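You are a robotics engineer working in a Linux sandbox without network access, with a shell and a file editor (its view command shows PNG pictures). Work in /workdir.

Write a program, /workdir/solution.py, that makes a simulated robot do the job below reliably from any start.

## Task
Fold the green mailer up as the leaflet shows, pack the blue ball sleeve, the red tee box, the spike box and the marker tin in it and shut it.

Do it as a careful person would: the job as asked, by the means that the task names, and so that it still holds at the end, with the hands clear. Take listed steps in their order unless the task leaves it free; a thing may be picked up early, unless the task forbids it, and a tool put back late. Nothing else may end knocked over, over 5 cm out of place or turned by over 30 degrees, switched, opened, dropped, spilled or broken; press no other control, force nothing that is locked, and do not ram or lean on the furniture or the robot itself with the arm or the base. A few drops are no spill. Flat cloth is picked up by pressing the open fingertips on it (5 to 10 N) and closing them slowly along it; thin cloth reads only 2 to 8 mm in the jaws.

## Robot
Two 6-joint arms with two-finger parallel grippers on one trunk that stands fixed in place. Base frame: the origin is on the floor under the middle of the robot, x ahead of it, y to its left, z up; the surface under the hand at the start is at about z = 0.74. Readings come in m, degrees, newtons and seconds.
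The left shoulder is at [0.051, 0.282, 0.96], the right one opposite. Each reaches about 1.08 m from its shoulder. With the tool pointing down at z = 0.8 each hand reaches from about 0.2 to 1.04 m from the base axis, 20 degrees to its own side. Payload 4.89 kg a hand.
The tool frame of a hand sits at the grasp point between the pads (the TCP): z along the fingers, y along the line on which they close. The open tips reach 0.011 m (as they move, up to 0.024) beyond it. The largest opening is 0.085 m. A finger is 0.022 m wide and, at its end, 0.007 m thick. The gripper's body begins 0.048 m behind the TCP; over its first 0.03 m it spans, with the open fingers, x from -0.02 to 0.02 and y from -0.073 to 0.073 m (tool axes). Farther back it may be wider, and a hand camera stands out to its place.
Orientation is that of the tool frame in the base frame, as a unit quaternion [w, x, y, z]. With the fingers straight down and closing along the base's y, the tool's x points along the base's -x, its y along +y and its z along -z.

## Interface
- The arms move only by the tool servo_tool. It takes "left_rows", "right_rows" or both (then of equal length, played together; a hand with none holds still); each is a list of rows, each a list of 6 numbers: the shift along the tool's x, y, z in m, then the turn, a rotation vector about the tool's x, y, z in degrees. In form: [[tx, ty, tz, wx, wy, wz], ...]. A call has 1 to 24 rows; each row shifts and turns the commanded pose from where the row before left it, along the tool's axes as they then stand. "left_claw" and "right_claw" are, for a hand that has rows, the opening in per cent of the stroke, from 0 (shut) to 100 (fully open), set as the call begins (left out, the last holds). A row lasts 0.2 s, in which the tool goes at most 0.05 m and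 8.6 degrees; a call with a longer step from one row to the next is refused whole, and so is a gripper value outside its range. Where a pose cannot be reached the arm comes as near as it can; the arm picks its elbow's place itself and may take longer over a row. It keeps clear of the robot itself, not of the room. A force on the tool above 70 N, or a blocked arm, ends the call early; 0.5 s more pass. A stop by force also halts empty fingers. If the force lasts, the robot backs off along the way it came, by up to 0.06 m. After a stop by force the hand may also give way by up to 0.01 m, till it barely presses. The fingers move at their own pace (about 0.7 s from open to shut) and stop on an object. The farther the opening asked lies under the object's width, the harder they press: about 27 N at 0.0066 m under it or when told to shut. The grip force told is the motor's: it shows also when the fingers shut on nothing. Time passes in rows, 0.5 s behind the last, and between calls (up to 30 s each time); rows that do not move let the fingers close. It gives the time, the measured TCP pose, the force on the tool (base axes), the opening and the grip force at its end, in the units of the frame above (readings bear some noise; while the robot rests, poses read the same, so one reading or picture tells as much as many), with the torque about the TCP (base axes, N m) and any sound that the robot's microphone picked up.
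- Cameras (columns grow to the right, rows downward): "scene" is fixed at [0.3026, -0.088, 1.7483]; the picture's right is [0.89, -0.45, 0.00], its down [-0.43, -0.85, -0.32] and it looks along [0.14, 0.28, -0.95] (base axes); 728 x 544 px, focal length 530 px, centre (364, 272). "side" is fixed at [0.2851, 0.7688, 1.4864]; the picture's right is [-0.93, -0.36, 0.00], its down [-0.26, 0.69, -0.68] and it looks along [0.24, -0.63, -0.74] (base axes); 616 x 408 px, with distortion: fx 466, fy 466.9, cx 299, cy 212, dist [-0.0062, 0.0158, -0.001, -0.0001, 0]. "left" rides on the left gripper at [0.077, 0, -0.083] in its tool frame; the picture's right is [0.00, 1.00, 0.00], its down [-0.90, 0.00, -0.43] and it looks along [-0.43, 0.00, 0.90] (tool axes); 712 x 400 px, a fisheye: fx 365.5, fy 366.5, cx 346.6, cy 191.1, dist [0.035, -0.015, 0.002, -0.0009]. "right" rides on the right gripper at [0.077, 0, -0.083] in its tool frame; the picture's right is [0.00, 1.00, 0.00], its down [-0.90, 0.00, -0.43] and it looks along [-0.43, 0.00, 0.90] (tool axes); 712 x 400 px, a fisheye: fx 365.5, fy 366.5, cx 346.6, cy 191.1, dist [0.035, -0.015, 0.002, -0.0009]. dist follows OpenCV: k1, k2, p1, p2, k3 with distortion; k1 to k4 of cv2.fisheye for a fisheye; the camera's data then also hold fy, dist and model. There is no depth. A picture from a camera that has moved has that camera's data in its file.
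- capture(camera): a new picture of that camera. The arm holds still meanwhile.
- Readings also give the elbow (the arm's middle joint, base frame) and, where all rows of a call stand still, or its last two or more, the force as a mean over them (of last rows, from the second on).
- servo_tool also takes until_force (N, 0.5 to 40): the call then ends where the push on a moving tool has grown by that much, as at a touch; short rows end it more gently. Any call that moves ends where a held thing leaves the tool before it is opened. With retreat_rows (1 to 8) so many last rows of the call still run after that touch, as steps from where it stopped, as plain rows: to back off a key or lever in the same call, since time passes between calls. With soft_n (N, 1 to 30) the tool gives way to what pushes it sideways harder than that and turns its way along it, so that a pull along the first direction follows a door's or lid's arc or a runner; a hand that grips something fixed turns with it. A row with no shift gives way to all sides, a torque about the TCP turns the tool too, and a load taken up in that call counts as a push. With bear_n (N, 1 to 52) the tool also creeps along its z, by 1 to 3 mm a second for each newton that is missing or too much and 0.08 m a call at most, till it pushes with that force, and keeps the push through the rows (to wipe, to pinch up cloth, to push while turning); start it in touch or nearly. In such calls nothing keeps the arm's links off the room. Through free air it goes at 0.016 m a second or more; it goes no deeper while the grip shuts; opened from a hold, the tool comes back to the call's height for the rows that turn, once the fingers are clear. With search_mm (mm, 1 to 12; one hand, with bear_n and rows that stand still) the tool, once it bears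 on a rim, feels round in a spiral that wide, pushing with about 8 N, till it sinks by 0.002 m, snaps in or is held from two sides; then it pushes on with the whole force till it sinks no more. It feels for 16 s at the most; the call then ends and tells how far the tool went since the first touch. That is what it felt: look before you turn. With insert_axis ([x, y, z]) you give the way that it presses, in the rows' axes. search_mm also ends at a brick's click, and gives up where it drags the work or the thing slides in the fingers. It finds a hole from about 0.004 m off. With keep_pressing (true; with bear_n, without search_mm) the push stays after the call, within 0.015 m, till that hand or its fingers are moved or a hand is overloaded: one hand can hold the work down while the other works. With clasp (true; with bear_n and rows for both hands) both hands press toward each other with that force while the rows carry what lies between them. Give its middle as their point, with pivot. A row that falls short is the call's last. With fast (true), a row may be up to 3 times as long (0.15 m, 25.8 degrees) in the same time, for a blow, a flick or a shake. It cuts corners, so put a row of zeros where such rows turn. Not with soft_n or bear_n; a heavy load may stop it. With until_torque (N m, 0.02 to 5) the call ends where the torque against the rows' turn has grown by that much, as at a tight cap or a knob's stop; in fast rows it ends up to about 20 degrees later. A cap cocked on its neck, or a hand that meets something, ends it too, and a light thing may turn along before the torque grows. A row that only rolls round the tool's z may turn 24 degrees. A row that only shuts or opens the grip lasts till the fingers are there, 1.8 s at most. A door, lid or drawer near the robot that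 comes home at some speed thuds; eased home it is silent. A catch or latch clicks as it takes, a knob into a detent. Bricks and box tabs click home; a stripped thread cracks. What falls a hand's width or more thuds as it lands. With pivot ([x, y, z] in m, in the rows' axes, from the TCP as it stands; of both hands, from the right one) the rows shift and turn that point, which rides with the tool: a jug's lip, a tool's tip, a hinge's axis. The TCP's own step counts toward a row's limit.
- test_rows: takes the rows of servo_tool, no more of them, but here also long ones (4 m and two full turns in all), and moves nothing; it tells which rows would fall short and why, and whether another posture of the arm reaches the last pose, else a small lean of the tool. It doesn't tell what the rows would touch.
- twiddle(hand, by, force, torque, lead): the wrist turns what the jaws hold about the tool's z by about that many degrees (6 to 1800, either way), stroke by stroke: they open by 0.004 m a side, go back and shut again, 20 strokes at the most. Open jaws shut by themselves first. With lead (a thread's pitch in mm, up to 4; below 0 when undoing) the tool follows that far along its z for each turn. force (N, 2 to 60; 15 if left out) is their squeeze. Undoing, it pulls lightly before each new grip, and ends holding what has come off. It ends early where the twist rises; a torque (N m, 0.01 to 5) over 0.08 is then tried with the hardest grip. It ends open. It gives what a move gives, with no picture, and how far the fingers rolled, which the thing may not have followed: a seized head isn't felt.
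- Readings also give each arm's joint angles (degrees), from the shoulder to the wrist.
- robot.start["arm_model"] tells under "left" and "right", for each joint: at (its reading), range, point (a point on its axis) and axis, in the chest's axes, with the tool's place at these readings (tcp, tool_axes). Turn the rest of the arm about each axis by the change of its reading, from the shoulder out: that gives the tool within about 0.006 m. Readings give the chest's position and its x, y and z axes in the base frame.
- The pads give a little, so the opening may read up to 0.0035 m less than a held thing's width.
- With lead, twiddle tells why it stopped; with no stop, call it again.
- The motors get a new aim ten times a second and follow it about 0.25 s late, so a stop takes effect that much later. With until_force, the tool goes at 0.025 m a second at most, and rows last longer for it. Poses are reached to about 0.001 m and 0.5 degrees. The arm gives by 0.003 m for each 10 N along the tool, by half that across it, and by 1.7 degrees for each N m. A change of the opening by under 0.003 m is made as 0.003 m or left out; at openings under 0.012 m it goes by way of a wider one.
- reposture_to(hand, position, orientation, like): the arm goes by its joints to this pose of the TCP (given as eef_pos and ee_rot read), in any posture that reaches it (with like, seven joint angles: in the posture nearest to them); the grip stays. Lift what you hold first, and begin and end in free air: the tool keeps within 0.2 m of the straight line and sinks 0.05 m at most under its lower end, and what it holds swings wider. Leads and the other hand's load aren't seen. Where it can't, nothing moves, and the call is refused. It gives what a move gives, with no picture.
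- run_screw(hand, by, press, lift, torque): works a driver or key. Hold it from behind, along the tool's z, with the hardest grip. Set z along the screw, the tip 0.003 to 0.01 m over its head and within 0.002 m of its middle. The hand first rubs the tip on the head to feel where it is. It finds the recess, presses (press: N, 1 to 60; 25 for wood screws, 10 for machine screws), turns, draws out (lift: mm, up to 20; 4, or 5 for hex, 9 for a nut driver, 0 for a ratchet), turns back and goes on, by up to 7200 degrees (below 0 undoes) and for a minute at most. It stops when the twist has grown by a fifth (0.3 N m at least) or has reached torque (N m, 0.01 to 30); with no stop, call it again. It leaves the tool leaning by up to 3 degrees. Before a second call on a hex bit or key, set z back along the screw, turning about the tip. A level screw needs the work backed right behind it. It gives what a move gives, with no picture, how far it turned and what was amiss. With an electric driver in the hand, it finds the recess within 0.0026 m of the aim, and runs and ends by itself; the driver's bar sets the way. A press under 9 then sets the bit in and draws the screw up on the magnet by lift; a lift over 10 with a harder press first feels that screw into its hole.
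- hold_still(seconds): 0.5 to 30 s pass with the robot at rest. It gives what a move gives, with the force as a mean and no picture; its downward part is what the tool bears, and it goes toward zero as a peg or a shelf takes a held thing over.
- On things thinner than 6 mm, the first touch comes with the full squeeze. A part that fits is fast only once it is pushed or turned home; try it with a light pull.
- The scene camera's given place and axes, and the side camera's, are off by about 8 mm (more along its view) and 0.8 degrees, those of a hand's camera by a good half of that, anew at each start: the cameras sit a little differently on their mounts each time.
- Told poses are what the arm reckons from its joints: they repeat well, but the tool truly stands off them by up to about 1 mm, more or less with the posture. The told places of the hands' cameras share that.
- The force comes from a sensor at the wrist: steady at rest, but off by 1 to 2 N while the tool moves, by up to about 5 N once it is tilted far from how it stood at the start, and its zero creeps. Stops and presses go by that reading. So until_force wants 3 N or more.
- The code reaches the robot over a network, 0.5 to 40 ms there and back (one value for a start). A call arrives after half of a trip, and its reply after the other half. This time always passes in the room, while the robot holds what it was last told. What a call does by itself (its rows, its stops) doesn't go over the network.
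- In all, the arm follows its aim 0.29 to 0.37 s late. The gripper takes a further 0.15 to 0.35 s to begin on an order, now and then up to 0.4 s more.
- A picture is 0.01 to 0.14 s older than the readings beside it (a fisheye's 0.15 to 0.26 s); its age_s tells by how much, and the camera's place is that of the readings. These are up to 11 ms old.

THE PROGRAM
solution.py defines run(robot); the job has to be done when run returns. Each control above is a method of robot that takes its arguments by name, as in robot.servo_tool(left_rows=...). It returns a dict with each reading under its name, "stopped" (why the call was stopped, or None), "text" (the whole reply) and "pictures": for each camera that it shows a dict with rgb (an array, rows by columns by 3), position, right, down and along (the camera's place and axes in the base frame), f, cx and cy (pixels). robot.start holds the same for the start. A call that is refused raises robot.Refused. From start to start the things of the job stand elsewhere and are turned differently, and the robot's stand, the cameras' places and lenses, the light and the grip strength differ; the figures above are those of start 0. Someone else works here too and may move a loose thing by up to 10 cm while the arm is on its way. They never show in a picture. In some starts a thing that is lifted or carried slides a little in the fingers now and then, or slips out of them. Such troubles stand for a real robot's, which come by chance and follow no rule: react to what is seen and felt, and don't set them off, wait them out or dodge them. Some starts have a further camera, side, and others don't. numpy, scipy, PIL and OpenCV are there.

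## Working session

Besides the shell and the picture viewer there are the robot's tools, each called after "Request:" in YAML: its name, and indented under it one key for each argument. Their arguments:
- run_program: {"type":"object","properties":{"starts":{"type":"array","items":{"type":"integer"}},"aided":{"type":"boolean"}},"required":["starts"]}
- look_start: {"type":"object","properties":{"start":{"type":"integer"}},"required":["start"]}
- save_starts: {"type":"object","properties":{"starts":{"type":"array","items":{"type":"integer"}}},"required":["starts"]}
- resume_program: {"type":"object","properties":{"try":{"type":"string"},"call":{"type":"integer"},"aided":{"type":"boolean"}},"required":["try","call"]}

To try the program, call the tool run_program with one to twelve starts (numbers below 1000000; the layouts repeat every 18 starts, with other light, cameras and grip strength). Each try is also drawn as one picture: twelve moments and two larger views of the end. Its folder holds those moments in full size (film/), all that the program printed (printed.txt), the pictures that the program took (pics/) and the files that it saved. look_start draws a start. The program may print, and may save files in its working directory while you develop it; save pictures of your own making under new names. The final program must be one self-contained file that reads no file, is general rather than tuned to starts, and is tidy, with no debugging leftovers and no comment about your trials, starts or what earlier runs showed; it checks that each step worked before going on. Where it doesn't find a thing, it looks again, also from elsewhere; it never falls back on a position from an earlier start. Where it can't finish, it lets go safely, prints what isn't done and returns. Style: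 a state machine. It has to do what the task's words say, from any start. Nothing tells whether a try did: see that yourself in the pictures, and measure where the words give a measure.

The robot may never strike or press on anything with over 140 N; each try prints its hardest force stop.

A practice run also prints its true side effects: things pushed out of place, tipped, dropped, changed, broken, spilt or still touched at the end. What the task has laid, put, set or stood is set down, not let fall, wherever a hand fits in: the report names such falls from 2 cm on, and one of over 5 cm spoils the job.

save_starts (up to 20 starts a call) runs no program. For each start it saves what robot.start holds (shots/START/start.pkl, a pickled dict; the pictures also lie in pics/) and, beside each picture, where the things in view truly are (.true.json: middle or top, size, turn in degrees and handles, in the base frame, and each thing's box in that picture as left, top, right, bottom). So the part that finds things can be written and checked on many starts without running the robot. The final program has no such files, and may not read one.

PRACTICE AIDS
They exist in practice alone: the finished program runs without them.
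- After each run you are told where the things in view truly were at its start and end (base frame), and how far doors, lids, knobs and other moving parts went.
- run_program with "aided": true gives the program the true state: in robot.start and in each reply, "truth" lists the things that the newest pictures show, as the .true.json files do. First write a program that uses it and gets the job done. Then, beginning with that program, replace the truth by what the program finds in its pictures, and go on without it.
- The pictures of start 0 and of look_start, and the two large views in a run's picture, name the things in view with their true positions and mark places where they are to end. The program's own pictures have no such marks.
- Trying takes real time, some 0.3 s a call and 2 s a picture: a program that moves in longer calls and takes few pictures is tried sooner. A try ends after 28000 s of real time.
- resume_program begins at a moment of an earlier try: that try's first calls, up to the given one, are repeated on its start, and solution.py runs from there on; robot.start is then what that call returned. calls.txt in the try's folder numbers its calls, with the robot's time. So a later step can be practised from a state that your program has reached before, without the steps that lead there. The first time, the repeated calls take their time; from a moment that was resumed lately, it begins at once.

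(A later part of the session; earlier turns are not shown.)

View /workdir/v/a.png

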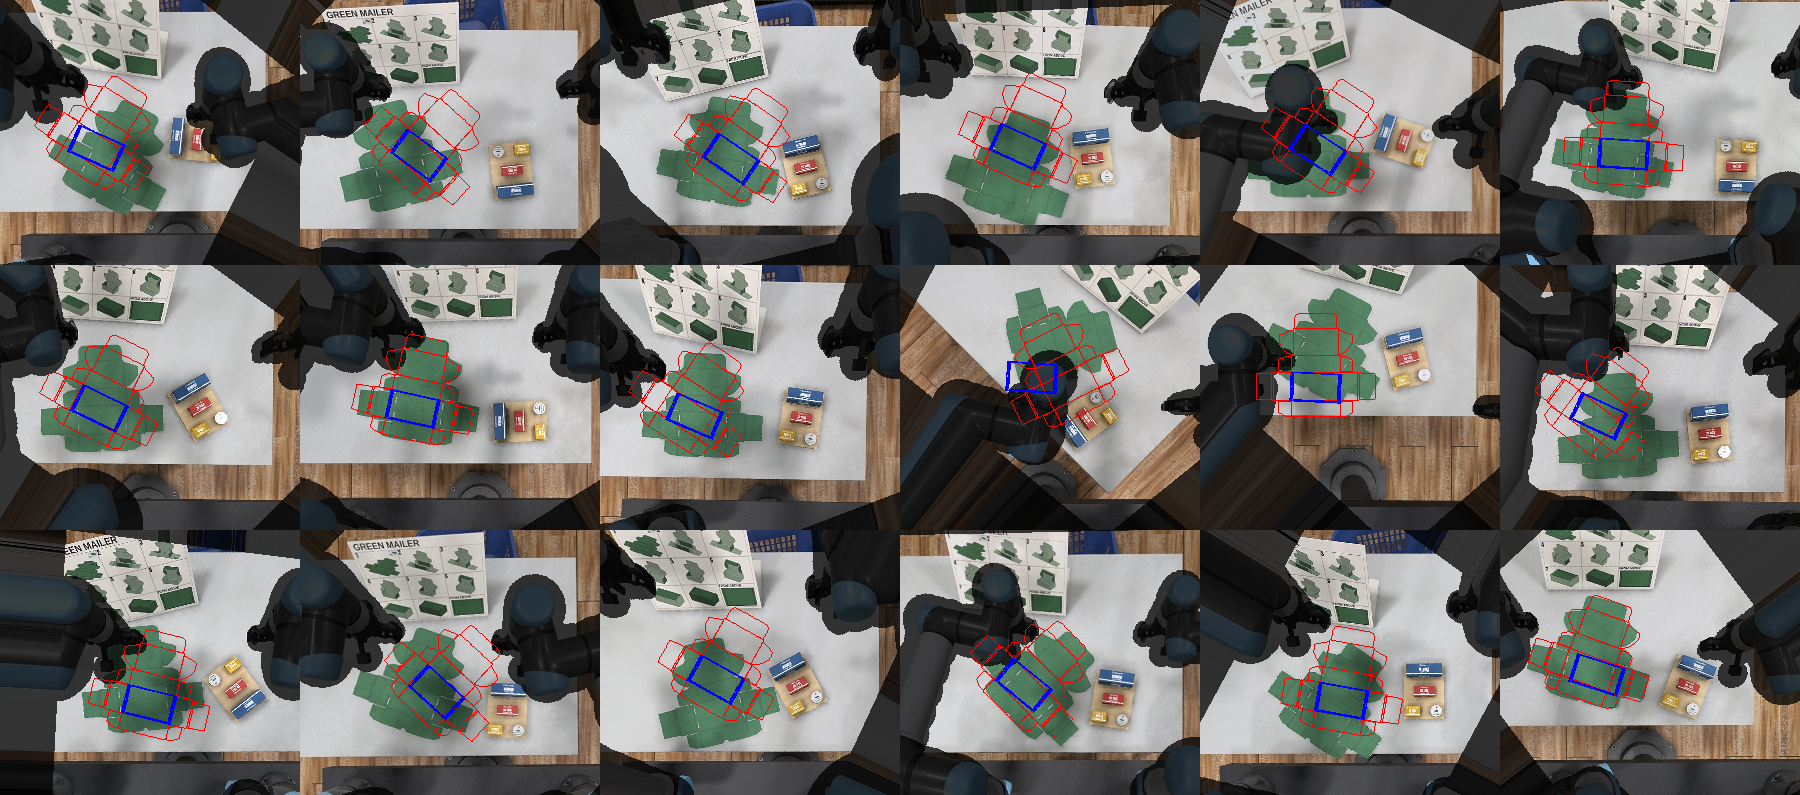

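```bash
cd /workdir; wc -l src/*.py; cat src/p0_head.py src/p1_model.py src/p2_arms.py
```

```text
   87 src/p0_head.py
  111 src/p1_model.py
   63 src/p2_arms.py
  204 src/p3_vision.py
  163 src/p4_prizes.py
  133 src/p5_hands.py
  443 src/p6_steps.py
  101 src/p7_plan.py
 1305 total
"""Fold the green mailer, pack the four prizes in it and shut it.

Lengths are in mm and angles in degrees. The mailer's frame lies on the table under the middle
of its floor: u to the right, v toward the lid, z up. A hand's poses are written for the right
hand in that frame and mirrored for the left, so u always grows toward the hand's own side.
"""
import re
from dataclasses import dataclass, field, replace

import cv2
import numpy as np
from scipy.ndimage import distance_transform_edt, map_coordinates
from scipy.optimize import minimize
from scipy.spatial.transform import Rotation

LEFT, RIGHT = -1, 1
HAND = {LEFT: "left", RIGHT: "right"}
TABLE_Z = 740.0


class Failed(Exception):
    """A step did not work."""


# ------------------------------------------------------------------ rigid motions

def turn(axis, angle):
    axis = np.asarray(axis, float)
    return cv2.Rodrigues(axis / np.linalg.norm(axis) * np.radians(angle))[0]


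def pose(rotation=np.eye(3), position=(0, 0, 0)):
    matrix = np.eye(4)
    matrix[:3, :3], matrix[:3, 3] = rotation, position
    return matrix


def inverse(a):
    return pose(a[:3, :3].T, -a[:3, :3].T @ a[:3, 3])


def apply(a, points):
    return np.asarray(points, float) @ a[:3, :3].T + a[:3, 3]


def shifted(a, du=0.0, dv=0.0, dz=0.0):
    return pose(position=(du, dv, dz)) @ a


def hinged(axis, angle, point):
    rotation = turn(axis, angle)
    return pose(rotation, point - rotation @ point)


def on_table(x, y, yaw):
    return pose(turn((0, 0, 1), yaw), (x, y, TABLE_Z))


def turn_between(a, b):
    return Rotation.from_matrix(a[:3, :3].T @ b[:3, :3]).as_rotvec()


def blend(a, b, share):
    rotation = a[:3, :3] @ cv2.Rodrigues(turn_between(a, b) * share)[0]
    return pose(rotation, a[:3, 3] + share * (b[:3, 3] - a[:3, 3]))


def heading(angle):
    return np.array([np.cos(np.radians(angle)), np.sin(np.radians(angle))])


def wrapped(angle, period=360.0):
    return (angle + period / 2) % period - period / 2


def sweep(function, keys, steps):
    """The function's values at so many steps between each two keys, the first key left out."""
    keys = np.array(keys, float).reshape(len(keys), -1)
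    return [function(*(a + (b - a) * k / steps))
            for a, b in zip(keys, keys[1:]) for k in range(1, steps + 1)]


def lookup(table, key):
    table = np.array(table, float)
    return [np.interp(key, table[:, 0], column) for column in table.T[1:]]


# ------------------------------------------------------------------ the mailer

CARD = 3.0
HALF_WIDTH, HALF_DEPTH = 100.5, 56.5
FRONT, BACK, LID, TUCK = 65.0, 66.5, 110.0, 60.0
OUTER, RIM, INNER = 67.5, 7.0, 65.5


def rectangle(u0, u1, v0, v1):
    return [(u0, v0), (u1, v0), (u1, v1), (u0, v1)]


def make_panels():
    """name: (parent, a point of its crease, the way outward from it, outline on the flat blank)."""
    ear = [(97.5, 59.5), (149, 59.5), (149, 104), (124, 118.5), (97.5, 120.5)]
    wing = [(90, 125), (104, 129), (118, 138), (132, 152), (146, 173), (146, 205), (90, 226)]
    tuck = [(84.5, 233), (84.5, 275), (79, 287), (67, 292)]
    panels = {
        "floor": (None, None, None, rectangle(-100.5, 100.5, -56.5, 56.5)),
        "front": ("floor", (0, -56.5), (0, -1), rectangle(-97.5, 97.5, -122, -56.5)),
        "back": ("floor", (0, 56.5), (0, 1), rectangle(-97.5, 97.5, 56.5, 123)),
        "lid": ("back", (0, 123), (0, 1), rectangle(-90, 90, 123, 233)),
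        "tuck": ("lid", (0, 233), (0, 1), tuck + [(-u, v) for u, v in tuck[::-1]]),
    }
    for side, hand in HAND.items():
        for name, parent, crease, outline in (
                ("back ear", "back", 97.5, ear),
                ("front ear", "front", 97.5, [(u, -v) for u, v in ear[::-1]]),
                ("wing", "lid", 90, wing),
                ("outer", "floor", 100.5, rectangle(100.5, 168, -57.5, 57.5)),
                ("rim", f"{hand} outer", 168, rectangle(168, 175, -56, 56)),
                ("inner", f"{hand} rim", 175, [(175, -54), (238.5, -50.5), (238.5, 50.5), (175, 54)])):
            panels[f"{hand} {name}"] = (parent, (side * crease, 0), (side, 0),
                                        [(side * u, v) for u, v in outline][::side])
    return panels


PANELS = make_panels()


def panel_frames(folds):
    """Where each panel's middle plane lies in the mailer's frame.

    The fold "tilt" raises the floor about the back crease and leaves the back wall where it is.
    """
    frames = {}
    for name, (parent, crease, outward, _) in PANELS.items():
        if parent is None:
            frames[name] = pose(position=(0, 0, CARD / 2)) @ hinged(
                (-1, 0, 0), folds.get("tilt", 0), np.array([0, HALF_DEPTH, 0]))
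        else:
            angle = folds.get(name, 0) + (folds.get("tilt", 0) if name == "back" else 0)
            frames[name] = frames[parent] @ hinged((outward[1], -outward[0], 0), angle, np.array([*crease, 0]))
    return frames


def outline_samples(outline, spacing=5.0):
    """Points along an outline, with the directions along it and out of it."""
    points, tangents = [], []
    for a, b in zip(outline, outline[1:] + outline[:1]):
        a, b = np.array([*a, 0.0]), np.array([*b, 0.0])
        length = np.linalg.norm(b - a)
        count = max(1, round(length / spacing))
        points += [a + (b - a) * (k + 0.5) / count for k in range(count)]
        tangents += [(b - a) / length] * count
    return np.array(points), np.array(tangents), np.cross(tangents, (0, 0, 1))


EDGES = {name: outline_samples(panel[3]) for name, panel in PANELS.items()}


@dataclass
class Mailer:
    x: float
    y: float
    yaw: float
    folds: dict = field(default_factory=dict)

    @property
    def frame(self):
        return on_table(self.x, self.y, self.yaw)

    def frames(self):
        frame = self.frame
        return {name: frame @ panel for name, panel in panel_frames(self.folds).items()}

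    def changed(self, names, steps):
        """A copy with these of x, y, yaw and the folds changed by the steps."""
        other = Mailer(self.x, self.y, self.yaw, dict(self.folds))
        for name, step in zip(names, steps):
            if name in ("x", "y", "yaw"):
                setattr(other, name, getattr(other, name) + step)
            else:
                other.folds[name] = other.folds.get(name, 0) + step
        return other


def along_chain(lengths, angles, distance=None, off=0.0):
    """(outward, up) from the first crease to a point of a chain of panels, and its slope there.

    The point lies `off` outside the middle plane and `distance` along the chain (default: its end).
    """
    point, slope = np.array([0, CARD / 2]), 0.0
    distance = sum(lengths) if distance is None else distance
    for index, (length, angle) in enumerate(zip(lengths, angles)):
        slope += angle
        if distance <= length or index == len(lengths) - 1:
            return point + distance * heading(slope) + off * heading(slope - 90), slope
        point, distance = point + length * heading(slope), distance - length


# ------------------------------------------------------------------ the arms' shape

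UPPER_ARM, FOREARM, WRIST_OFFSET, WRIST_DROP, WRIST_TO_TCP = 425.0, 392.2, 134.0, 100.0, 242.1
TIP_X, TIP_Y = 11.0, 7.0


def arm_shape(side, tools):
    """For tool poses in the base frame: spheres (centres, radii) that cover the arm, and its spare reach."""
    x, z, tcp = tools[..., :3, 0], tools[..., :3, 2], tools[..., :3, 3]
    shoulder = np.array([60.0, -420.0 * side, 960.0])
    wrist = tcp - WRIST_TO_TCP * z
    radius = np.linalg.norm((wrist - shoulder)[..., :2], axis=-1)
    pan = np.arctan2(wrist[..., 1] - shoulder[1], wrist[..., 0] - shoulder[0])
    pan = pan - side * np.arcsin(np.minimum(1, WRIST_OFFSET / radius))
    ahead = np.stack([np.cos(pan), np.sin(pan), 0 * pan], -1)
    across = np.cross((0, 0, 1), ahead)
    link = np.cross(z, across)
    link /= np.linalg.norm(link, axis=-1, keepdims=True)
    knuckle, inward = wrist - WRIST_DROP * link, side * across
    out, up = ((knuckle - shoulder) * ahead).sum(-1), knuckle[..., 2] - shoulder[2]
    span = np.hypot(out, up)
    bend = np.arccos(np.clip((span ** 2 - UPPER_ARM ** 2 - FOREARM ** 2) / (2 * UPPER_ARM * FOREARM), -1, 1))
    lift = np.arctan2(out, up) - np.arctan2(FOREARM * np.sin(bend), UPPER_ARM + FOREARM * np.cos(bend))
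    elbow = shoulder + UPPER_ARM * (np.sin(lift)[..., None] * ahead + np.cos(lift)[..., None] * (0, 0, 1))
    links = [(tcp - 105 * z, wrist - 25 * z, 5, 43), (wrist, knuckle - 15 * link, 3, 44),
             (knuckle, knuckle - 150 * inward, 4, 48), (knuckle - 127 * inward, elbow, 8, 48),
             (elbow - 20 * inward, elbow + 160 * inward, 4, 65), (elbow + 138 * inward, shoulder + 138 * inward, 8, 60),
             (tcp - 90 * z + 77 * x, tcp - 90 * z + 77 * x, 1, 30)]
    centres = [a + (b - a) * share for a, b, count, _ in links for share in np.linspace(0, 1, count)]
    radii = [size for _, _, count, size in links for _ in range(count)]
    roll = np.degrees(np.arctan2((tools[..., :3, 1] * link).sum(-1), -(x * link).sum(-1)))
    spare = np.minimum(np.minimum(radius - 255, 812 - span), 3 * (172 - abs(roll)))
    return np.stack(centres, -2), np.array(radii, float), spare


# Spheres (x, y, z, radius) in the tool's frame that cover a gripper at any opening.
GRIPPER = np.array([(0, y, z, 26) for y in (-50, -25, 0, 25, 50) for z in (-70, -40)]
                   + [(0, y, 0, 18) for y in (-36, -12, 12, 36)], float)
# Fewer spheres that also cover the shut fingertips, the camera and the wrist.
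HAND_SPHERES = np.array([(0, 0, 14, 13), (0, 30, -30, 24), (0, -30, -30, 24), (0, 45, -60, 28), (0, -45, -60, 28),
                         (77, 0, -90, 30), (0, 0, -110, 45), (0, 0, -170, 45), (0, 0, -240, 55)], float)


def tip_reach(opening):
    """How far the fingertips stand beyond the TCP."""
    return np.sqrt(57.15 ** 2 - (opening / 2 - 5.4) ** 2) - 32.9


def attitude(camera=0.0, lean=0.0, toward=0.0):
    """Fingers down with the camera on the side `camera`; then the wrist leans toward `toward`."""
    return turn((*heading(toward + 90), 0), lean) @ turn((0, 0, 1), camera) @ np.diag([1.0, -1, -1])


def tip_at(point, rotation, opening=0.0, at=(0, 0)):
    """The tool pose that puts the place `at` (tool x, y) of the fingertips' plane on the point."""
    return pose(rotation, np.array(point, float) - rotation @ (*at, tip_reach(opening)))


def tip_support(rotation, normal, opening=0.0):
    """How far the middle of the fingertips stands off a plane that their corner touches."""
    return abs(rotation[:, 0] @ normal) * TIP_X + abs(rotation[:, 1] @ normal) * (opening / 2 + TIP_Y)
```

```bash
cd /workdir; cat src/p3_vision.py src/p4_prizes.py
```

```text
# ------------------------------------------------------------------ pictures

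class View:
    """One picture, with its camera's model and the parts of it that the robot hides."""

    def __init__(self, camera, picture, tools, mounts):
        self.camera, self.lens, self.mounts = camera, picture, mounts
        self.told = pose(np.array([picture[axis] for axis in ("right", "down", "along")]).T,
                         1000 * np.array(picture["position"]))
        self.shape = picture["rgb"].shape[:2]
        self.rgb = self.balanced(picture["rgb"].astype(np.float32))
        red, green, blue = cv2.split(self.rgb)
        self.green = np.maximum(0, np.minimum(green - 0.6 * red - 0.4 * blue, green - red))
        self.hidden = self.robot_mask(tools)

    @staticmethod
    def balanced(rgb):
        """The picture scaled so that the pale table is grey at 200."""
        pixels = rgb[::4, ::4].reshape(-1, 3)
        pale = pixels[pixels.min(1) > 0.72 * pixels.max(1)]
        pale = pale[pale.sum(1) >= 0.75 * np.percentile(pale.sum(1), 95)] if len(pale) > 200 else pixels
        return rgb * (200 / np.maximum(np.median(pale, 0), 30)).astype(np.float32)

    @property
    def frame(self):
        fix = self.mounts.get(self.camera, np.zeros(6))
        return self.told @ pose(cv2.Rodrigues(np.radians(fix[3:]))[0], fix[:3])

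    def project(self, points):
        x, y, z = np.moveaxis(apply(inverse(self.frame), points), -1, 0)
        model, k = self.lens.get("model"), self.lens.get("dist")
        if model == "fisheye":
            radius = np.hypot(x, y) + 1e-9
            angle = np.minimum(np.arctan2(radius, z), 1.6)
            scale = angle * np.polyval([*k[::-1], 1], angle ** 2) / radius
            a, b = x * scale, y * scale
        else:
            a, b = (np.clip(c / np.maximum(z, 1), -2, 2) for c in (x, y))
            if k is not None:
                square = a * a + b * b
                gain = np.polyval([k[4], k[1], k[0], 1], np.minimum(square, 1.5))
                a, b = (a * gain + 2 * k[2] * a * b + k[3] * (square + 2 * a * a),
                        b * gain + 2 * k[3] * a * b + k[2] * (square + 2 * b * b))
        return np.stack([self.lens["cx"] + self.lens["f"] * a,
                         self.lens["cy"] + self.lens.get("fy", self.lens["f"]) * b], -1)

    def robot_mask(self, tools):
        mask = np.zeros(self.shape, np.uint8)
        for side, tool in tools.items():
            if self.camera == HAND[side]:
                dark = cv2.morphologyEx((self.rgb.max(2) < 62).astype(np.uint8), cv2.MORPH_OPEN, np.ones((5, 5)))
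                mask |= cv2.dilate(dark & (self.green < 9), np.ones((15, 15)))
                continue
            centres, radii, _ = arm_shape(side, tool)
            centres, radii = np.vstack([centres, apply(tool, GRIPPER[:, :3])]), np.r_[radii * 1.2, GRIPPER[:, 3]]
            local = apply(inverse(self.frame), centres)
            for pixel, place, radius in zip(self.project(centres), local, radii):
                if place[2] > radius:
                    size = self.lens["f"] * radius * np.linalg.norm(place) / place[2] ** 2
                    size = size * (place[2] / np.linalg.norm(place)) ** 1.5 if self.camera in HAND.values() else size
                    cv2.circle(mask, (int(pixel[0]), int(pixel[1])), int(size) + 2, 1, -1)
        return mask

    def read(self, image, pixels, outside=0.0, order=1):
        return map_coordinates(image, [pixels[..., 1], pixels[..., 0]], order=order, cval=outside)

    def sees(self, pixels):
        return self.read(self.hidden, pixels, outside=1, order=0) == 0

    def silhouette(self, outlines):
        mask = np.zeros(self.shape, np.uint8)
        for points in outlines:
            cv2.fillPoly(mask, [np.round(self.project(points) * 16).astype(np.int32)], 1, shift=4)
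        return mask

    def normals(self, points, tangents, outward):
        """The pixels of points on an edge, and the edge's outward normals in the picture."""
        pixels = self.project(points)
        along = self.project(points + tangents) - pixels
        normals = along[:, ::-1] * (1, -1) / (np.linalg.norm(along, axis=1, keepdims=True) + 1e-9)
        spread = ((self.project(points + outward) - pixels) * normals).sum(1)
        return pixels, normals * np.sign(spread)[:, None], abs(spread)

    def find_edges(self, image, pixels, normals, reach, least):
        """How far along each normal the image drops to nearly nothing; NaN where it does not."""
        offsets = np.arange(-reach - 4, reach + 4.25, 0.5)
        profile = self.read(image, pixels[:, None] + offsets[:, None] * normals[:, None])
        smooth = cv2.blur(profile, (5, 1))
        inside, outside = smooth[:, 2:-14], smooth[:, 14:-2]
        drop = (inside - outside) * (outside < 0.45 * inside)
        best = (drop * (1 - 0.3 * abs(offsets[8:-8]) / reach)).argmax(1)
        rows = np.arange(len(pixels))
        high, low = inside[rows, best], outside[rows, best]
        window = profile[rows[:, None], best[:, None] + np.arange(2, 15)]
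        share = np.clip((window - low[:, None]) / np.maximum(high - low, 1e-3)[:, None], 0.15, 0.85)
        found = offsets[best + 2] - 0.25 + 0.5 * ((share - 0.15) / 0.7).sum(1)
        return np.where(drop[rows, best] > least, found, np.nan)


def solve(residuals, count, priors, scale):
    """One robust Gauss-Newton step for `count` unknowns: (step, its standard errors)."""
    error = residuals(np.zeros(count))
    jacobian = np.stack([(residuals(0.05 * unit) - error) / 0.05 for unit in np.eye(count)], 1)
    value, weight = priors
    step = np.zeros(count)
    for _ in range(6):
        trust = 1 / (1 + ((error + jacobian @ step) / scale) ** 2) ** 2 / PIXEL_NOISE ** 2
        normal = jacobian.T @ (trust[:, None] * jacobian) + np.diag(weight)
        step = -np.linalg.solve(normal, jacobian.T @ (trust * error) + weight * value)
    return step, np.sqrt(np.diag(np.linalg.inv(normal)))


PIXEL_NOISE = 1.5


# ------------------------------------------------------------------ finding the mailer

def facing_outlines(frames, eye):
    """For each panel, the outline of its face toward the eye, in the panel's own coordinates."""
    return {name: EDGES[name][0] + (0, 0, CARD / 2 * np.sign(apply(inverse(frame), eye)[2]))
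            for name, frame in frames.items()}


def match_outline(view, mailer, reach):
    """Pair the mailer's expected outline with green edges: (panels, points, pixels, normals, number sought)."""
    frames = mailer.frames()
    faces = facing_outlines(frames, view.frame[:3, 3])
    placed = {name: apply(frames[name], face) for name, face in faces.items()}
    mask = view.silhouette(placed.values())
    directions = [np.vstack([EDGES[name][k] @ frames[name][:3, :3].T for name in faces]) for k in (1, 2)]
    points = np.vstack(list(placed.values()))
    pixels, normals, spread = view.normals(points, *directions)
    keep = spread > 0.2 * view.lens["f"] / np.linalg.norm(points - view.frame[:3, 3], axis=1)
    for offset in (-4, 2, 5):
        probe = pixels + offset * normals
        keep &= view.sees(probe) & ((view.read(mask, probe, order=0) > 0) == (offset < 0))
    sought = np.flatnonzero(keep)
    offsets = view.find_edges(view.green, pixels[sought], normals[sought], reach, 9) if len(sought) else np.zeros(0)
    found, offsets = sought[np.isfinite(offsets)], offsets[np.isfinite(offsets)]
    panels = np.repeat(np.arange(len(faces)), [len(face) for face in faces.values()])
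    return (panels[found], np.vstack(list(faces.values()))[found],
            pixels[found] + offsets[:, None] * normals[found], normals[found], len(sought))


def fit_mailer(views, mailer, folds=(), cameras=(), reaches=(14, 8, 4, 3)):
    """Fit the mailer's place, the given folds and the given cameras' mounts to the views.

    Gives the mailer, the share of its expected outline that was seen, and the standard errors.
    """
    names = ["x", "y", "yaw", *folds]
    mounts = views[0].mounts
    sigmas = np.r_[100, 100, 30, [12] * len(folds), np.tile([6, 6, 8, 0.8, 0.8, 0.8], len(cameras))]
    total = np.r_[np.zeros(len(names)), *[mounts.get(camera, np.zeros(6)) for camera in cameras]]

    def moved(step):
        for index, camera in enumerate(cameras):
            mounts[camera] = (total + step)[len(names) + 6 * index:][:6]
        return mailer.changed(names, total + step)

    def residuals(step):
        frames = np.array(list(moved(step).frames().values()))
        errors = []
        for view, (panels, points, pixels, normals, _) in zip(views, matches):
            placed = np.einsum("nij,nj->ni", frames[panels, :3, :3], points) + frames[panels, :3, 3]
            errors.append(((view.project(placed) - pixels) * normals).sum(1))
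        return np.concatenate(errors)

    for reach in reaches:
        matches = [match_outline(view, moved(0), reach) for view in views]
        step, errors = solve(residuals, len(total), (total, 1 / sigmas ** 2), reach / 2)
        total = total + step
    seen = (abs(residuals(0)) < 2).sum() / max(60, sum(match[4] for match in matches))
    return moved(0), seen, dict(zip(names, errors))


CELL = 4.0
GRID = np.stack(np.meshgrid(np.arange(40, 1300, CELL), np.arange(-760, 960, CELL), TABLE_Z, indexing="ij"), -1)[:, :, 0]


def cells(points):
    """(column, row) in the table's map."""
    return (np.asarray(points)[..., 1::-1] - GRID[0, 0, 1::-1]) / CELL


def search_mailer(view, mailer, turns):
    """The place where the mailer's shadow, cast from the camera and turned by any of `turns`, is greenest."""
    pixels, eye = view.project(GRID), view.frame[:3, 3]
    score = (np.clip(view.read(view.green, pixels) / 12, 0, 2) - 1) * view.sees(pixels)
    best = (-np.inf, mailer)
    for angle in turns:
        turned = mailer.changed(["yaw"], [angle])
        shadow = np.zeros((181, 181), np.uint8)
        for name, frame in turned.frames().items():
            points = apply(frame, [(u, v, 0) for u, v in PANELS[name][3]])
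            points = eye + (points - eye) * (TABLE_Z - eye[2]) / (points[:, 2:] - eye[2])
            cv2.fillPoly(shadow, [np.round(cells(points) - cells([turned.x, turned.y]) + 90).astype(np.int32)], 1)
        template = 2 * shadow.astype(np.float32) - cv2.dilate(shadow, np.ones((9, 9)))
        response = cv2.filter2D(score.astype(np.float32), -1, template, borderType=cv2.BORDER_CONSTANT)
        if response.max() > best[0]:
            x, y, _ = GRID[np.unravel_index(response.argmax(), response.shape)]
            best = (response.max(), Mailer(x, y, wrapped(turned.yaw), turned.folds))
    return best[1]


# ------------------------------------------------------------------ finding the prizes

@dataclass(frozen=True)
class Thing:
    name: str
    length: float
    width: float
    height: float
    colour: str
    x: float = 0.0
    y: float = 0.0
    yaw: float = 0.0
    base: float = 0.0

    @property
    def is_round(self):
        return self.length == self.width

    def corners(self, level):
        """The outline at that height over the thing's foot, in the base frame."""
        if self.is_round:
            outline = [self.width / 2 * heading(angle) for angle in range(0, 360, 12)]
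        else:
            outline = rectangle(-self.length / 2, self.length / 2, -self.width / 2, self.width / 2)
        return apply(on_table(self.x, self.y, self.yaw), [(u, v, self.base + level) for u, v in outline])

    def resting_on(self, board):
        u, v, _ = apply(inverse(on_table(board.x, board.y, board.yaw)), (self.x, self.y, 0))
        return replace(self, base=board.height if abs(u) < board.length / 2 and abs(v) < board.width / 2 else 0.0)


SLEEVE = Thing("ball sleeve", 135, 46, 46, "blue")
TEES = Thing("tee box", 82, 40, 22, "red")
SPIKES = Thing("spike box", 56, 40, 26, "yellow")
TIN = Thing("marker tin", 48, 48, 20, "white")
BOARD = Thing("board", 220, 160, 9, "tan")


def likeness(rgb, colour):
    """From 0 to 1: how much each pixel has that colour, in light or in shade."""
    red, green, blue = cv2.split(rgb + 12)
    measure = {"blue": lambda: np.minimum(1 - red / blue - 0.25, 1 - green / blue - 0.1),
               "red": lambda: 1 - np.maximum(green, blue) / red - 0.32,
               "yellow": lambda: np.minimum(1 - blue / green - 0.36, green / red - 0.55),
               "tan": lambda: np.minimum(1 - blue / red - 0.14, 1.04 - green / red),
               "white": lambda: np.minimum(0.6 * (rgb.min(2) / (rgb.max(2) + 1) - 0.76), (green - 70) / 300)}[colour]()
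    return np.clip(measure / 0.08, 0, 1)


def edge_field(image, faint):
    """Each pixel's edge direction as (cos, sin) of the doubled angle, fading out for faint edges."""
    image = cv2.GaussianBlur(image, (0, 0), 0.9)
    across, down = (np.atleast_3d(cv2.Sobel(image, cv2.CV_32F, *order)) / 8 for order in ((1, 0), (0, 1)))
    power = (across ** 2 + down ** 2).sum(2) + faint ** 2
    return (across ** 2 - down ** 2).sum(2) / power, 2 * (across * down).sum(2) / power


def plan_view(view, grid):
    """The picture as it falls on a level grid of points, and which of them the camera sees."""
    pixels = view.project(grid).astype(np.float32)
    return cv2.remap(view.rgb, pixels, None, cv2.INTER_LINEAR, borderMode=cv2.BORDER_REPLICATE), view.sees(pixels)


def match_thing(views, thing, span, cell, turns):
    """The likeliest place within `span` of the thing's present one, and how well the best view shows it there."""
    half = round((np.hypot(thing.length, thing.width) / 2 + thing.height) / cell)
    offsets = cell * np.arange(-round(span / cell) - half, round(span / cell) + half + 1)
    top = TABLE_Z + thing.base + thing.height
    grid = np.stack(np.meshgrid(thing.x + offsets, thing.y + offsets, top, indexing="ij"), -1)[:, :, 0]

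    def drawn(points):
        mask = np.zeros((2 * half + 1, 2 * half + 1), np.uint8)
        corners = (points[:, 1::-1] - (thing.y, thing.x)) / cell + half
        cv2.fillConvexPoly(mask, cv2.convexHull(np.round(corners * 16).astype(np.int32)), 255, cv2.LINE_AA, 4)
        return mask.astype(np.float32) / 255

    layers = []
    for view in views:
        rgb, sees = plan_view(view, grid)
        layers.append([(layer * sees).astype(np.float32)
                       for layer in (likeness(rgb, thing.colour) - 0.4, *edge_field(rgb, 4 * np.sqrt(cell)))])
    best = (-np.inf, thing, 0)
    for angle in [0] if thing.is_round else turns:
        turned = replace(thing, yaw=wrapped(thing.yaw + angle, 180))
        face, foot = turned.corners(thing.height), turned.corners(0)
        rim = edge_field(drawn(face), 0.2)
        scores = []
        for view, images in zip(views, layers):
            eye = view.frame[:3, 3]
            body = drawn(np.vstack([face, eye + (foot - eye) * (top - eye[2]) / (foot[:, 2:] - eye[2])]))
            ring = cv2.dilate(body, np.ones((2 * round(5 / cell) + 1,) * 2)) - body
            templates = [body / body.sum() - ring / ring.sum(), *(part / np.hypot(*rim).sum() for part in rim)]
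            scores.append(sum(cv2.matchTemplate(*pair, cv2.TM_CCORR) for pair in zip(images, templates)))
        total = sum(scores)
        index = np.unravel_index(total.argmax(), total.shape)
        if total[index] > best[0]:
            x, y, _ = grid[index[0] + half, index[1] + half]
            best = (total[index], replace(turned, x=x, y=y), max(score[index] for score in scores))
    return best


def find_thing(views, thing, span, board=None):
    """The thing where the views show it within `span` of its present place, and how well they show it."""
    _, thing, _ = match_thing(views, thing, span, 3.0, range(0, 180, 10))
    thing = thing.resting_on(board) if board else thing
    return match_thing(views, thing, 12, 1.0, range(-10, 11, 2))[1:]


# ------------------------------------------------------------------ the table and what stands on it

def disc(diameter):
    return cv2.getStructuringElement(cv2.MORPH_ELLIPSE, (2 * round(diameter / CELL / 2) + 1,) * 2)


def charted(outlines):
    """The cells of the table's map under these convex outlines."""
    mask = np.zeros(GRID.shape[:2], np.uint8)
    for points in outlines:
        cv2.fillConvexPoly(mask, cv2.convexHull(np.round(cells(points)).astype(np.int32)), 1)
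    return mask


class Table:
    """How far points lie inside the table's edge, and how far from the things on it."""

    VOXEL = 2 * CELL

    def __init__(self, view, mailer, things):
        outlines = [apply(frame, EDGES[name][0]) for name, frame in mailer.frames().items()]
        for thing in things:
            face, foot = thing.corners(thing.height), thing.corners(0)
            outlines.append(np.vstack([face, foot]))
        eye = view.frame[:3, 3]
        known = charted(eye + (points - eye) * (TABLE_Z - eye[2]) / (points[:, 2:] - eye[2]) for points in outlines)
        rgb, sees = plan_view(view, GRID)
        light = rgb.mean(2)
        plain = (rgb.min(2) > 0.8 * rgb.max(2)) & (light > 80)
        plain &= cv2.morphologyEx(light, cv2.MORPH_BLACKHAT, disc(24)) < 0.09 * light
        bare = cv2.morphologyEx((plain & sees) | cv2.dilate(known, disc(24)), cv2.MORPH_OPEN, disc(48))
        _, labels = cv2.connectedComponents(bare)
        column, row = np.round(cells((mailer.x, mailer.y))).astype(int)
        top = charted([GRID[labels == labels[row, column]]])
        self.inside = CELL * (distance_transform_edt(top) - distance_transform_edt(1 - top))

        behind = apply(inverse(mailer.frame), GRID)[..., 1] > 200
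        tall = sees & (bare == 0) & (likeness(rgb, "tan") < 0.5) & (behind | (top > 0))
        tall = cv2.morphologyEx(tall.astype(np.uint8), cv2.MORPH_OPEN, disc(24))
        distance = np.linalg.norm(GRID[..., :2] - (mailer.x, mailer.y), axis=-1)
        heights = tall * (10 + 2 * (distance - distance[tall > 0].min(initial=1e4)))
        for thing in things:
            heights = np.maximum(heights, charted([thing.corners(0)]) * (thing.base + thing.height))
        self.heights = heights
        solid = heights[::2, ::2, None] > np.arange(0, 400, self.VOXEL)
        self.room = distance_transform_edt(~np.pad(solid, ((0, 0), (0, 0), (0, 12))), self.VOXEL)

    def support(self, points):
        return map_coordinates(self.inside, np.moveaxis(cells(points)[..., ::-1], -1, 0), order=1, mode="nearest")

    def clearance(self, points):
        index = np.moveaxis((points - GRID[0, 0]) / self.VOXEL, -1, 0)
        return map_coordinates(self.room, index, order=1, mode="nearest")
```

```bash
cd /workdir; cat src/p5_hands.py src/p7_plan.py
```

```text
# ------------------------------------------------------------------ moving the hands

FULL_OPENING = 85.0


def mirrored(side, tool):
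    return tool if side == RIGHT else np.diag([-1.0, 1, 1, 1]) @ tool @ np.diag([1.0, -1, 1, 1])


def in_steps(starts, paths, step):
    """Both hands' paths cut into rows of at most `step` mm and 8 degrees: a list of {side: pose}."""
    rows, last = [], {side: starts[side] for side in paths}
    for index in range(max(map(len, paths.values()))):
        goal = {side: path[min(index, len(path) - 1)] for side, path in paths.items()}
        count = int(max(max(np.linalg.norm(goal[side][:3, 3] - last[side][:3, 3]) / step,
                            np.degrees(np.linalg.norm(turn_between(last[side], goal[side]))) / 8)
                        for side in paths) - 1e-6) + 1
        rows += [{side: blend(last[side], goal[side], k / count) for side in paths} for k in range(1, count + 1)]
        last = goal
    return rows


class Hands:
    """Moves the hands along paths that are given in a frame on the table, each for its own side."""

    def __init__(self, robot):
        self.robot, self.reading = robot, robot.start
        self.frame = np.eye(4)
        self.aims = self.tools()
        self.holds = {LEFT: None, RIGHT: None}

    def tools(self):
        return {side: pose(Rotation.from_quat(np.roll(self.reading[f"{hand}_ee_rot"], -1)).as_matrix(),
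                           1000 * np.array(self.reading[f"{hand}_eef_pos"])) for side, hand in HAND.items()}

    def opening(self, side):
        return 1000 * self.reading[f"{HAND[side]}_gripper_width"]

    def force(self, side):
        return self.reading[f"{HAND[side]}_contact_force"] @ self.frame[:3, :3] * (side, 1, 1)

    def aim(self, side):
        return mirrored(side, inverse(self.frame) @ self.aims[side])

    def tip(self, side):
        tool = mirrored(side, inverse(self.frame) @ self.tools()[side])
        return apply(tool, (0, 0, tip_reach(self.opening(side))))

    def require(self, condition, trouble):
        if not condition:
            raise Failed(trouble)

    def wait(self, seconds):
        self.reading = self.robot.hold_still(seconds=float(max(seconds, 0.5)))

    def play(self, rows, openings, options):
        """One call of the robot; gives the row in which it stopped short, if it did."""
        arguments = {f"{HAND[side]}_claw": 100 * opening / FULL_OPENING for side, opening in openings.items()}
        for side in rows[0]:
            poses = [self.aims[side]] + [row[side] for row in rows]
            arguments[f"{HAND[side]}_rows"] = [
                [*map(float, (inverse(a) @ b)[:3, 3] / 1000), *map(float, np.degrees(turn_between(a, b)))]
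                for a, b in zip(poses, poses[1:])]
        self.reading = self.robot.servo_tool(**arguments, **options)
        if "out of reach" in self.reading["text"]:
            self.aims = {**self.aims, **{side: self.tools()[side] for side in rows[0]}}
            raise Failed("a pose is out of reach")
        if not self.reading["stopped"]:
            self.aims = {**self.aims, **rows[-1]}
            return None
        self.aims = self.tools()
        row = re.search(r"row (\d+)", self.reading["stopped"])
        return int(row.group(1)) if row else 1

    def follow(self, paths, openings, step=49, rest=0, **options):
        """Follow paths in the base frame; tells whether a touch ended them."""
        rows = in_steps(self.aims, paths, step)
        rows += rows[-1:] * rest
        for _ in range(20):
            idle = {side: [aim] for side, aim in self.aims.items() if side not in paths and self.holds[side]}
            stop = self.play(rows[:24], openings, options)
            if stop is None:
                rows, openings = rows[24:], {}
                if not rows:
                    return False
                continue
            reason = self.reading["stopped"]
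            if "as much as was asked" in reason:
                return True
            # Card that springs off an open finger counts as a held thing leaving the tool.
            self.require("held thing" in reason, reason)
            self.require(not any(self.holds[side] == "grip" for side in paths), "the grip slipped")
            if idle:
                self.follow(idle, {})
            rows = in_steps(self.aims, {side: [row[side] for row in rows[stop - 1:]] for side in paths}, step)
        raise Failed("a move keeps stopping")

    def move(self, paths, openings=None, **options):
        return self.follow({side: [self.frame @ mirrored(side, tool) for tool in path] for side, path in paths.items()},
                           openings or {}, **options)

    def go(self, side, path, opening=None, **options):
        return self.move({side: path}, None if opening is None else {side: opening}, **options)

    def raised(self, side, height):
        """The hand's pose, moved straight up till its fingertips are at least that high."""
        return shifted(self.aim(side), dz=max(0, height - self.tip(side)[2]))

    def grip(self, side, tool, width, opening=0.0):
        """Go to the pose while the fingers close on something that should be `width` thick."""
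        self.go(side, [tool], opening, rest=4)
        self.require(abs(self.opening(side) - width) < 1.4 + 0.08 * width,
                     f"the fingers closed to {self.opening(side):.1f} mm in place of {width:.0f}")
        self.holds[side] = "grip"

    def release(self, side, opening):
        self.holds[side] = None
        self.go(side, [self.aim(side)], opening, rest=3)

    def press(self, side, point, rotation, opening, force):
        """Come down on the point till the fingertips press with that force."""
        touch = shifted(tip_at(point, rotation, opening), dz=tip_support(rotation, (0, 0, 1), opening))
        self.go(side, [shifted(touch, dz=25), shifted(touch, dz=4)], opening)
        idle, depth = self.force(side)[2], force / 3
        for _ in range(4):
            self.go(side, [shifted(touch, dz=-depth)], step=4, rest=1)
            missing = force - (self.force(side)[2] - idle)
            if missing < 2.5:
                break
            depth += min(missing / 2.8, 4)
        self.require(-20 < missing < 5, "the fingers met no firm surface where they expected one")


# ------------------------------------------------------------------ where on the table to work

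FOLDING = {"back crease": lambda hands: hands.crease_back(),
           "front wall": lambda hands: hands.raise_front(),
           "back wall": lambda hands: hands.raise_back(),
           "left back ear": lambda hands: hands.fold_ear(LEFT, "back"),
           "left front ear": lambda hands: hands.fold_ear(LEFT, "front"),
           "right back ear": lambda hands: hands.fold_ear(RIGHT, "back"),
           "right front ear": lambda hands: hands.fold_ear(RIGHT, "front"),
           "square walls": lambda hands: hands.square_walls(),
           "right wall": lambda hands: hands.fold_side(RIGHT),
           "left wall": lambda hands: hands.fold_side(LEFT)}
CLOSING = {"right wing": lambda hands: hands.fold_wing(RIGHT),
           "left wing": lambda hands: hands.fold_wing(LEFT),
           "shut lid": lambda hands: hands.shut_lid(),
           "seat lid": lambda hands: hands.seat_lid()}


class Rehearsal(Folder):
    """Goes through steps without the robot and collects the poses that they ask of the hands."""

    def __init__(self, steps, folds):
        self.mailer, self.frame, self.reading = Mailer(0, 0, 0, dict(folds)), np.eye(4), {"t": 0}
        self.aims = {side: mirrored(side, WATCH) for side in HAND}
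        self.holds = dict.fromkeys(HAND)
        self.kept = [self.aims]
        for step in steps:
            step(self)
        self.poses = {side: np.array([aims[side] for aims in self.kept]) for side in HAND}

    def play(self, rows, openings, options):
        for row in rows:
            self.aims = {**self.aims, **row}
            wrists = [apply(aims[side], (60, 0, -250)) for side in HAND for aims in (self.aims, self.kept[-1])]
            if max(np.linalg.norm(np.diff(wrists, axis=0)[::2], axis=1)) > (12 if row is rows[-1] else 45):
                self.kept.append(self.aims)

    def look(self, expected=None):
        self.mailer.folds.update(expected or {})

    def tools(self):
        return self.aims

    def opening(self, side):
        return 0.0

    def force(self, side):
        return np.zeros(3)

    def require(self, condition, trouble):
        pass

    def wait(self, seconds):
        pass


def hand_margins(table, frame, poses):
    """The least spare reach, gap between the arms and gap to things on the table over these poses."""
    tools = {side: frame @ poses[side] for side in HAND}
    (left, radii, left_spare), (right, _, right_spare) = (arm_shape(side, tools[side]) for side in (LEFT, RIGHT))
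    squares = (left ** 2).sum(-1)[:, :, None] + (right ** 2).sum(-1)[:, None] - 2 * left @ right.transpose(0, 2, 1)
    apart = (np.sqrt(squares.min(0)) - radii[:, None] - radii).min()
    both = np.concatenate(list(tools.values()))
    spheres = HAND_SPHERES[:, :3] @ both[:, :3, :3].transpose(0, 2, 1) + both[:, None, :3, 3]
    return min(left_spare.min(), right_spare.min()), apart, (table.clearance(spheres) - HAND_SPHERES[:, 3]).min()


def shortfall(margins, wanted):
    return float((np.maximum(0, np.subtract(wanted, margins)) ** 2).sum())


def best_place(table, mailer, work, room, carrying):
    """The place where the rehearsed work fits best: (mailer there, how much better it is than the present one).

    `room` is the gap wanted round the card, and `carrying` holds the hands' poses while they slide it.
    """
    card = np.vstack([apply(frame, EDGES[name][0][::3]) for name, frame in panel_frames(mailer.folds).items()])
    feet = [(u, v, 0) for u, v, _ in card[card[:, 2] < 10] if abs(u) < 215 and abs(v) < 125]
    here = min(10, table.clearance(apply(mailer.frame, card)).min())

    def placed(step):
        return mailer.changed(("x", "y", "yaw"), step)

    def cost(step):
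        frame = placed(step).frame
        total = shortfall([*hand_margins(table, frame, work.poses), table.clearance(apply(frame, card)).min(),
                           table.support(apply(frame, feet)).min()], [35, 10, 20, room, 10])
        if any(step):
            frames = [blend(mailer.frame, frame, share) for share in (0, 0.25, 0.5, 0.75, 1)]
            spare, _, gap = hand_margins(table, np.array(frames), carrying)
            passing = min(table.clearance(apply(between, card)).min() for between in frames)
            total += shortfall([spare, gap, passing], [15, 8, here])
        return total + 0.002 * (step[0] ** 2 + step[1] ** 2) + 0.02 * step[2] ** 2

    steps = [(x, y, yaw - mailer.yaw) for x in range(-120, 121, 60) for y in range(-120, 121, 60) for yaw in (-120, -95)]
    start = np.array(min(steps + [(0, 0, 0.1)], key=cost), float)
    simplex = start + np.vstack([np.zeros(3), np.diag([25, 25, 8])])
    found = minimize(cost, start, method="Nelder-Mead", options={"initial_simplex": simplex, "maxfev": 90})
    return placed(found.x), cost(np.zeros(3)) - found.fun
```

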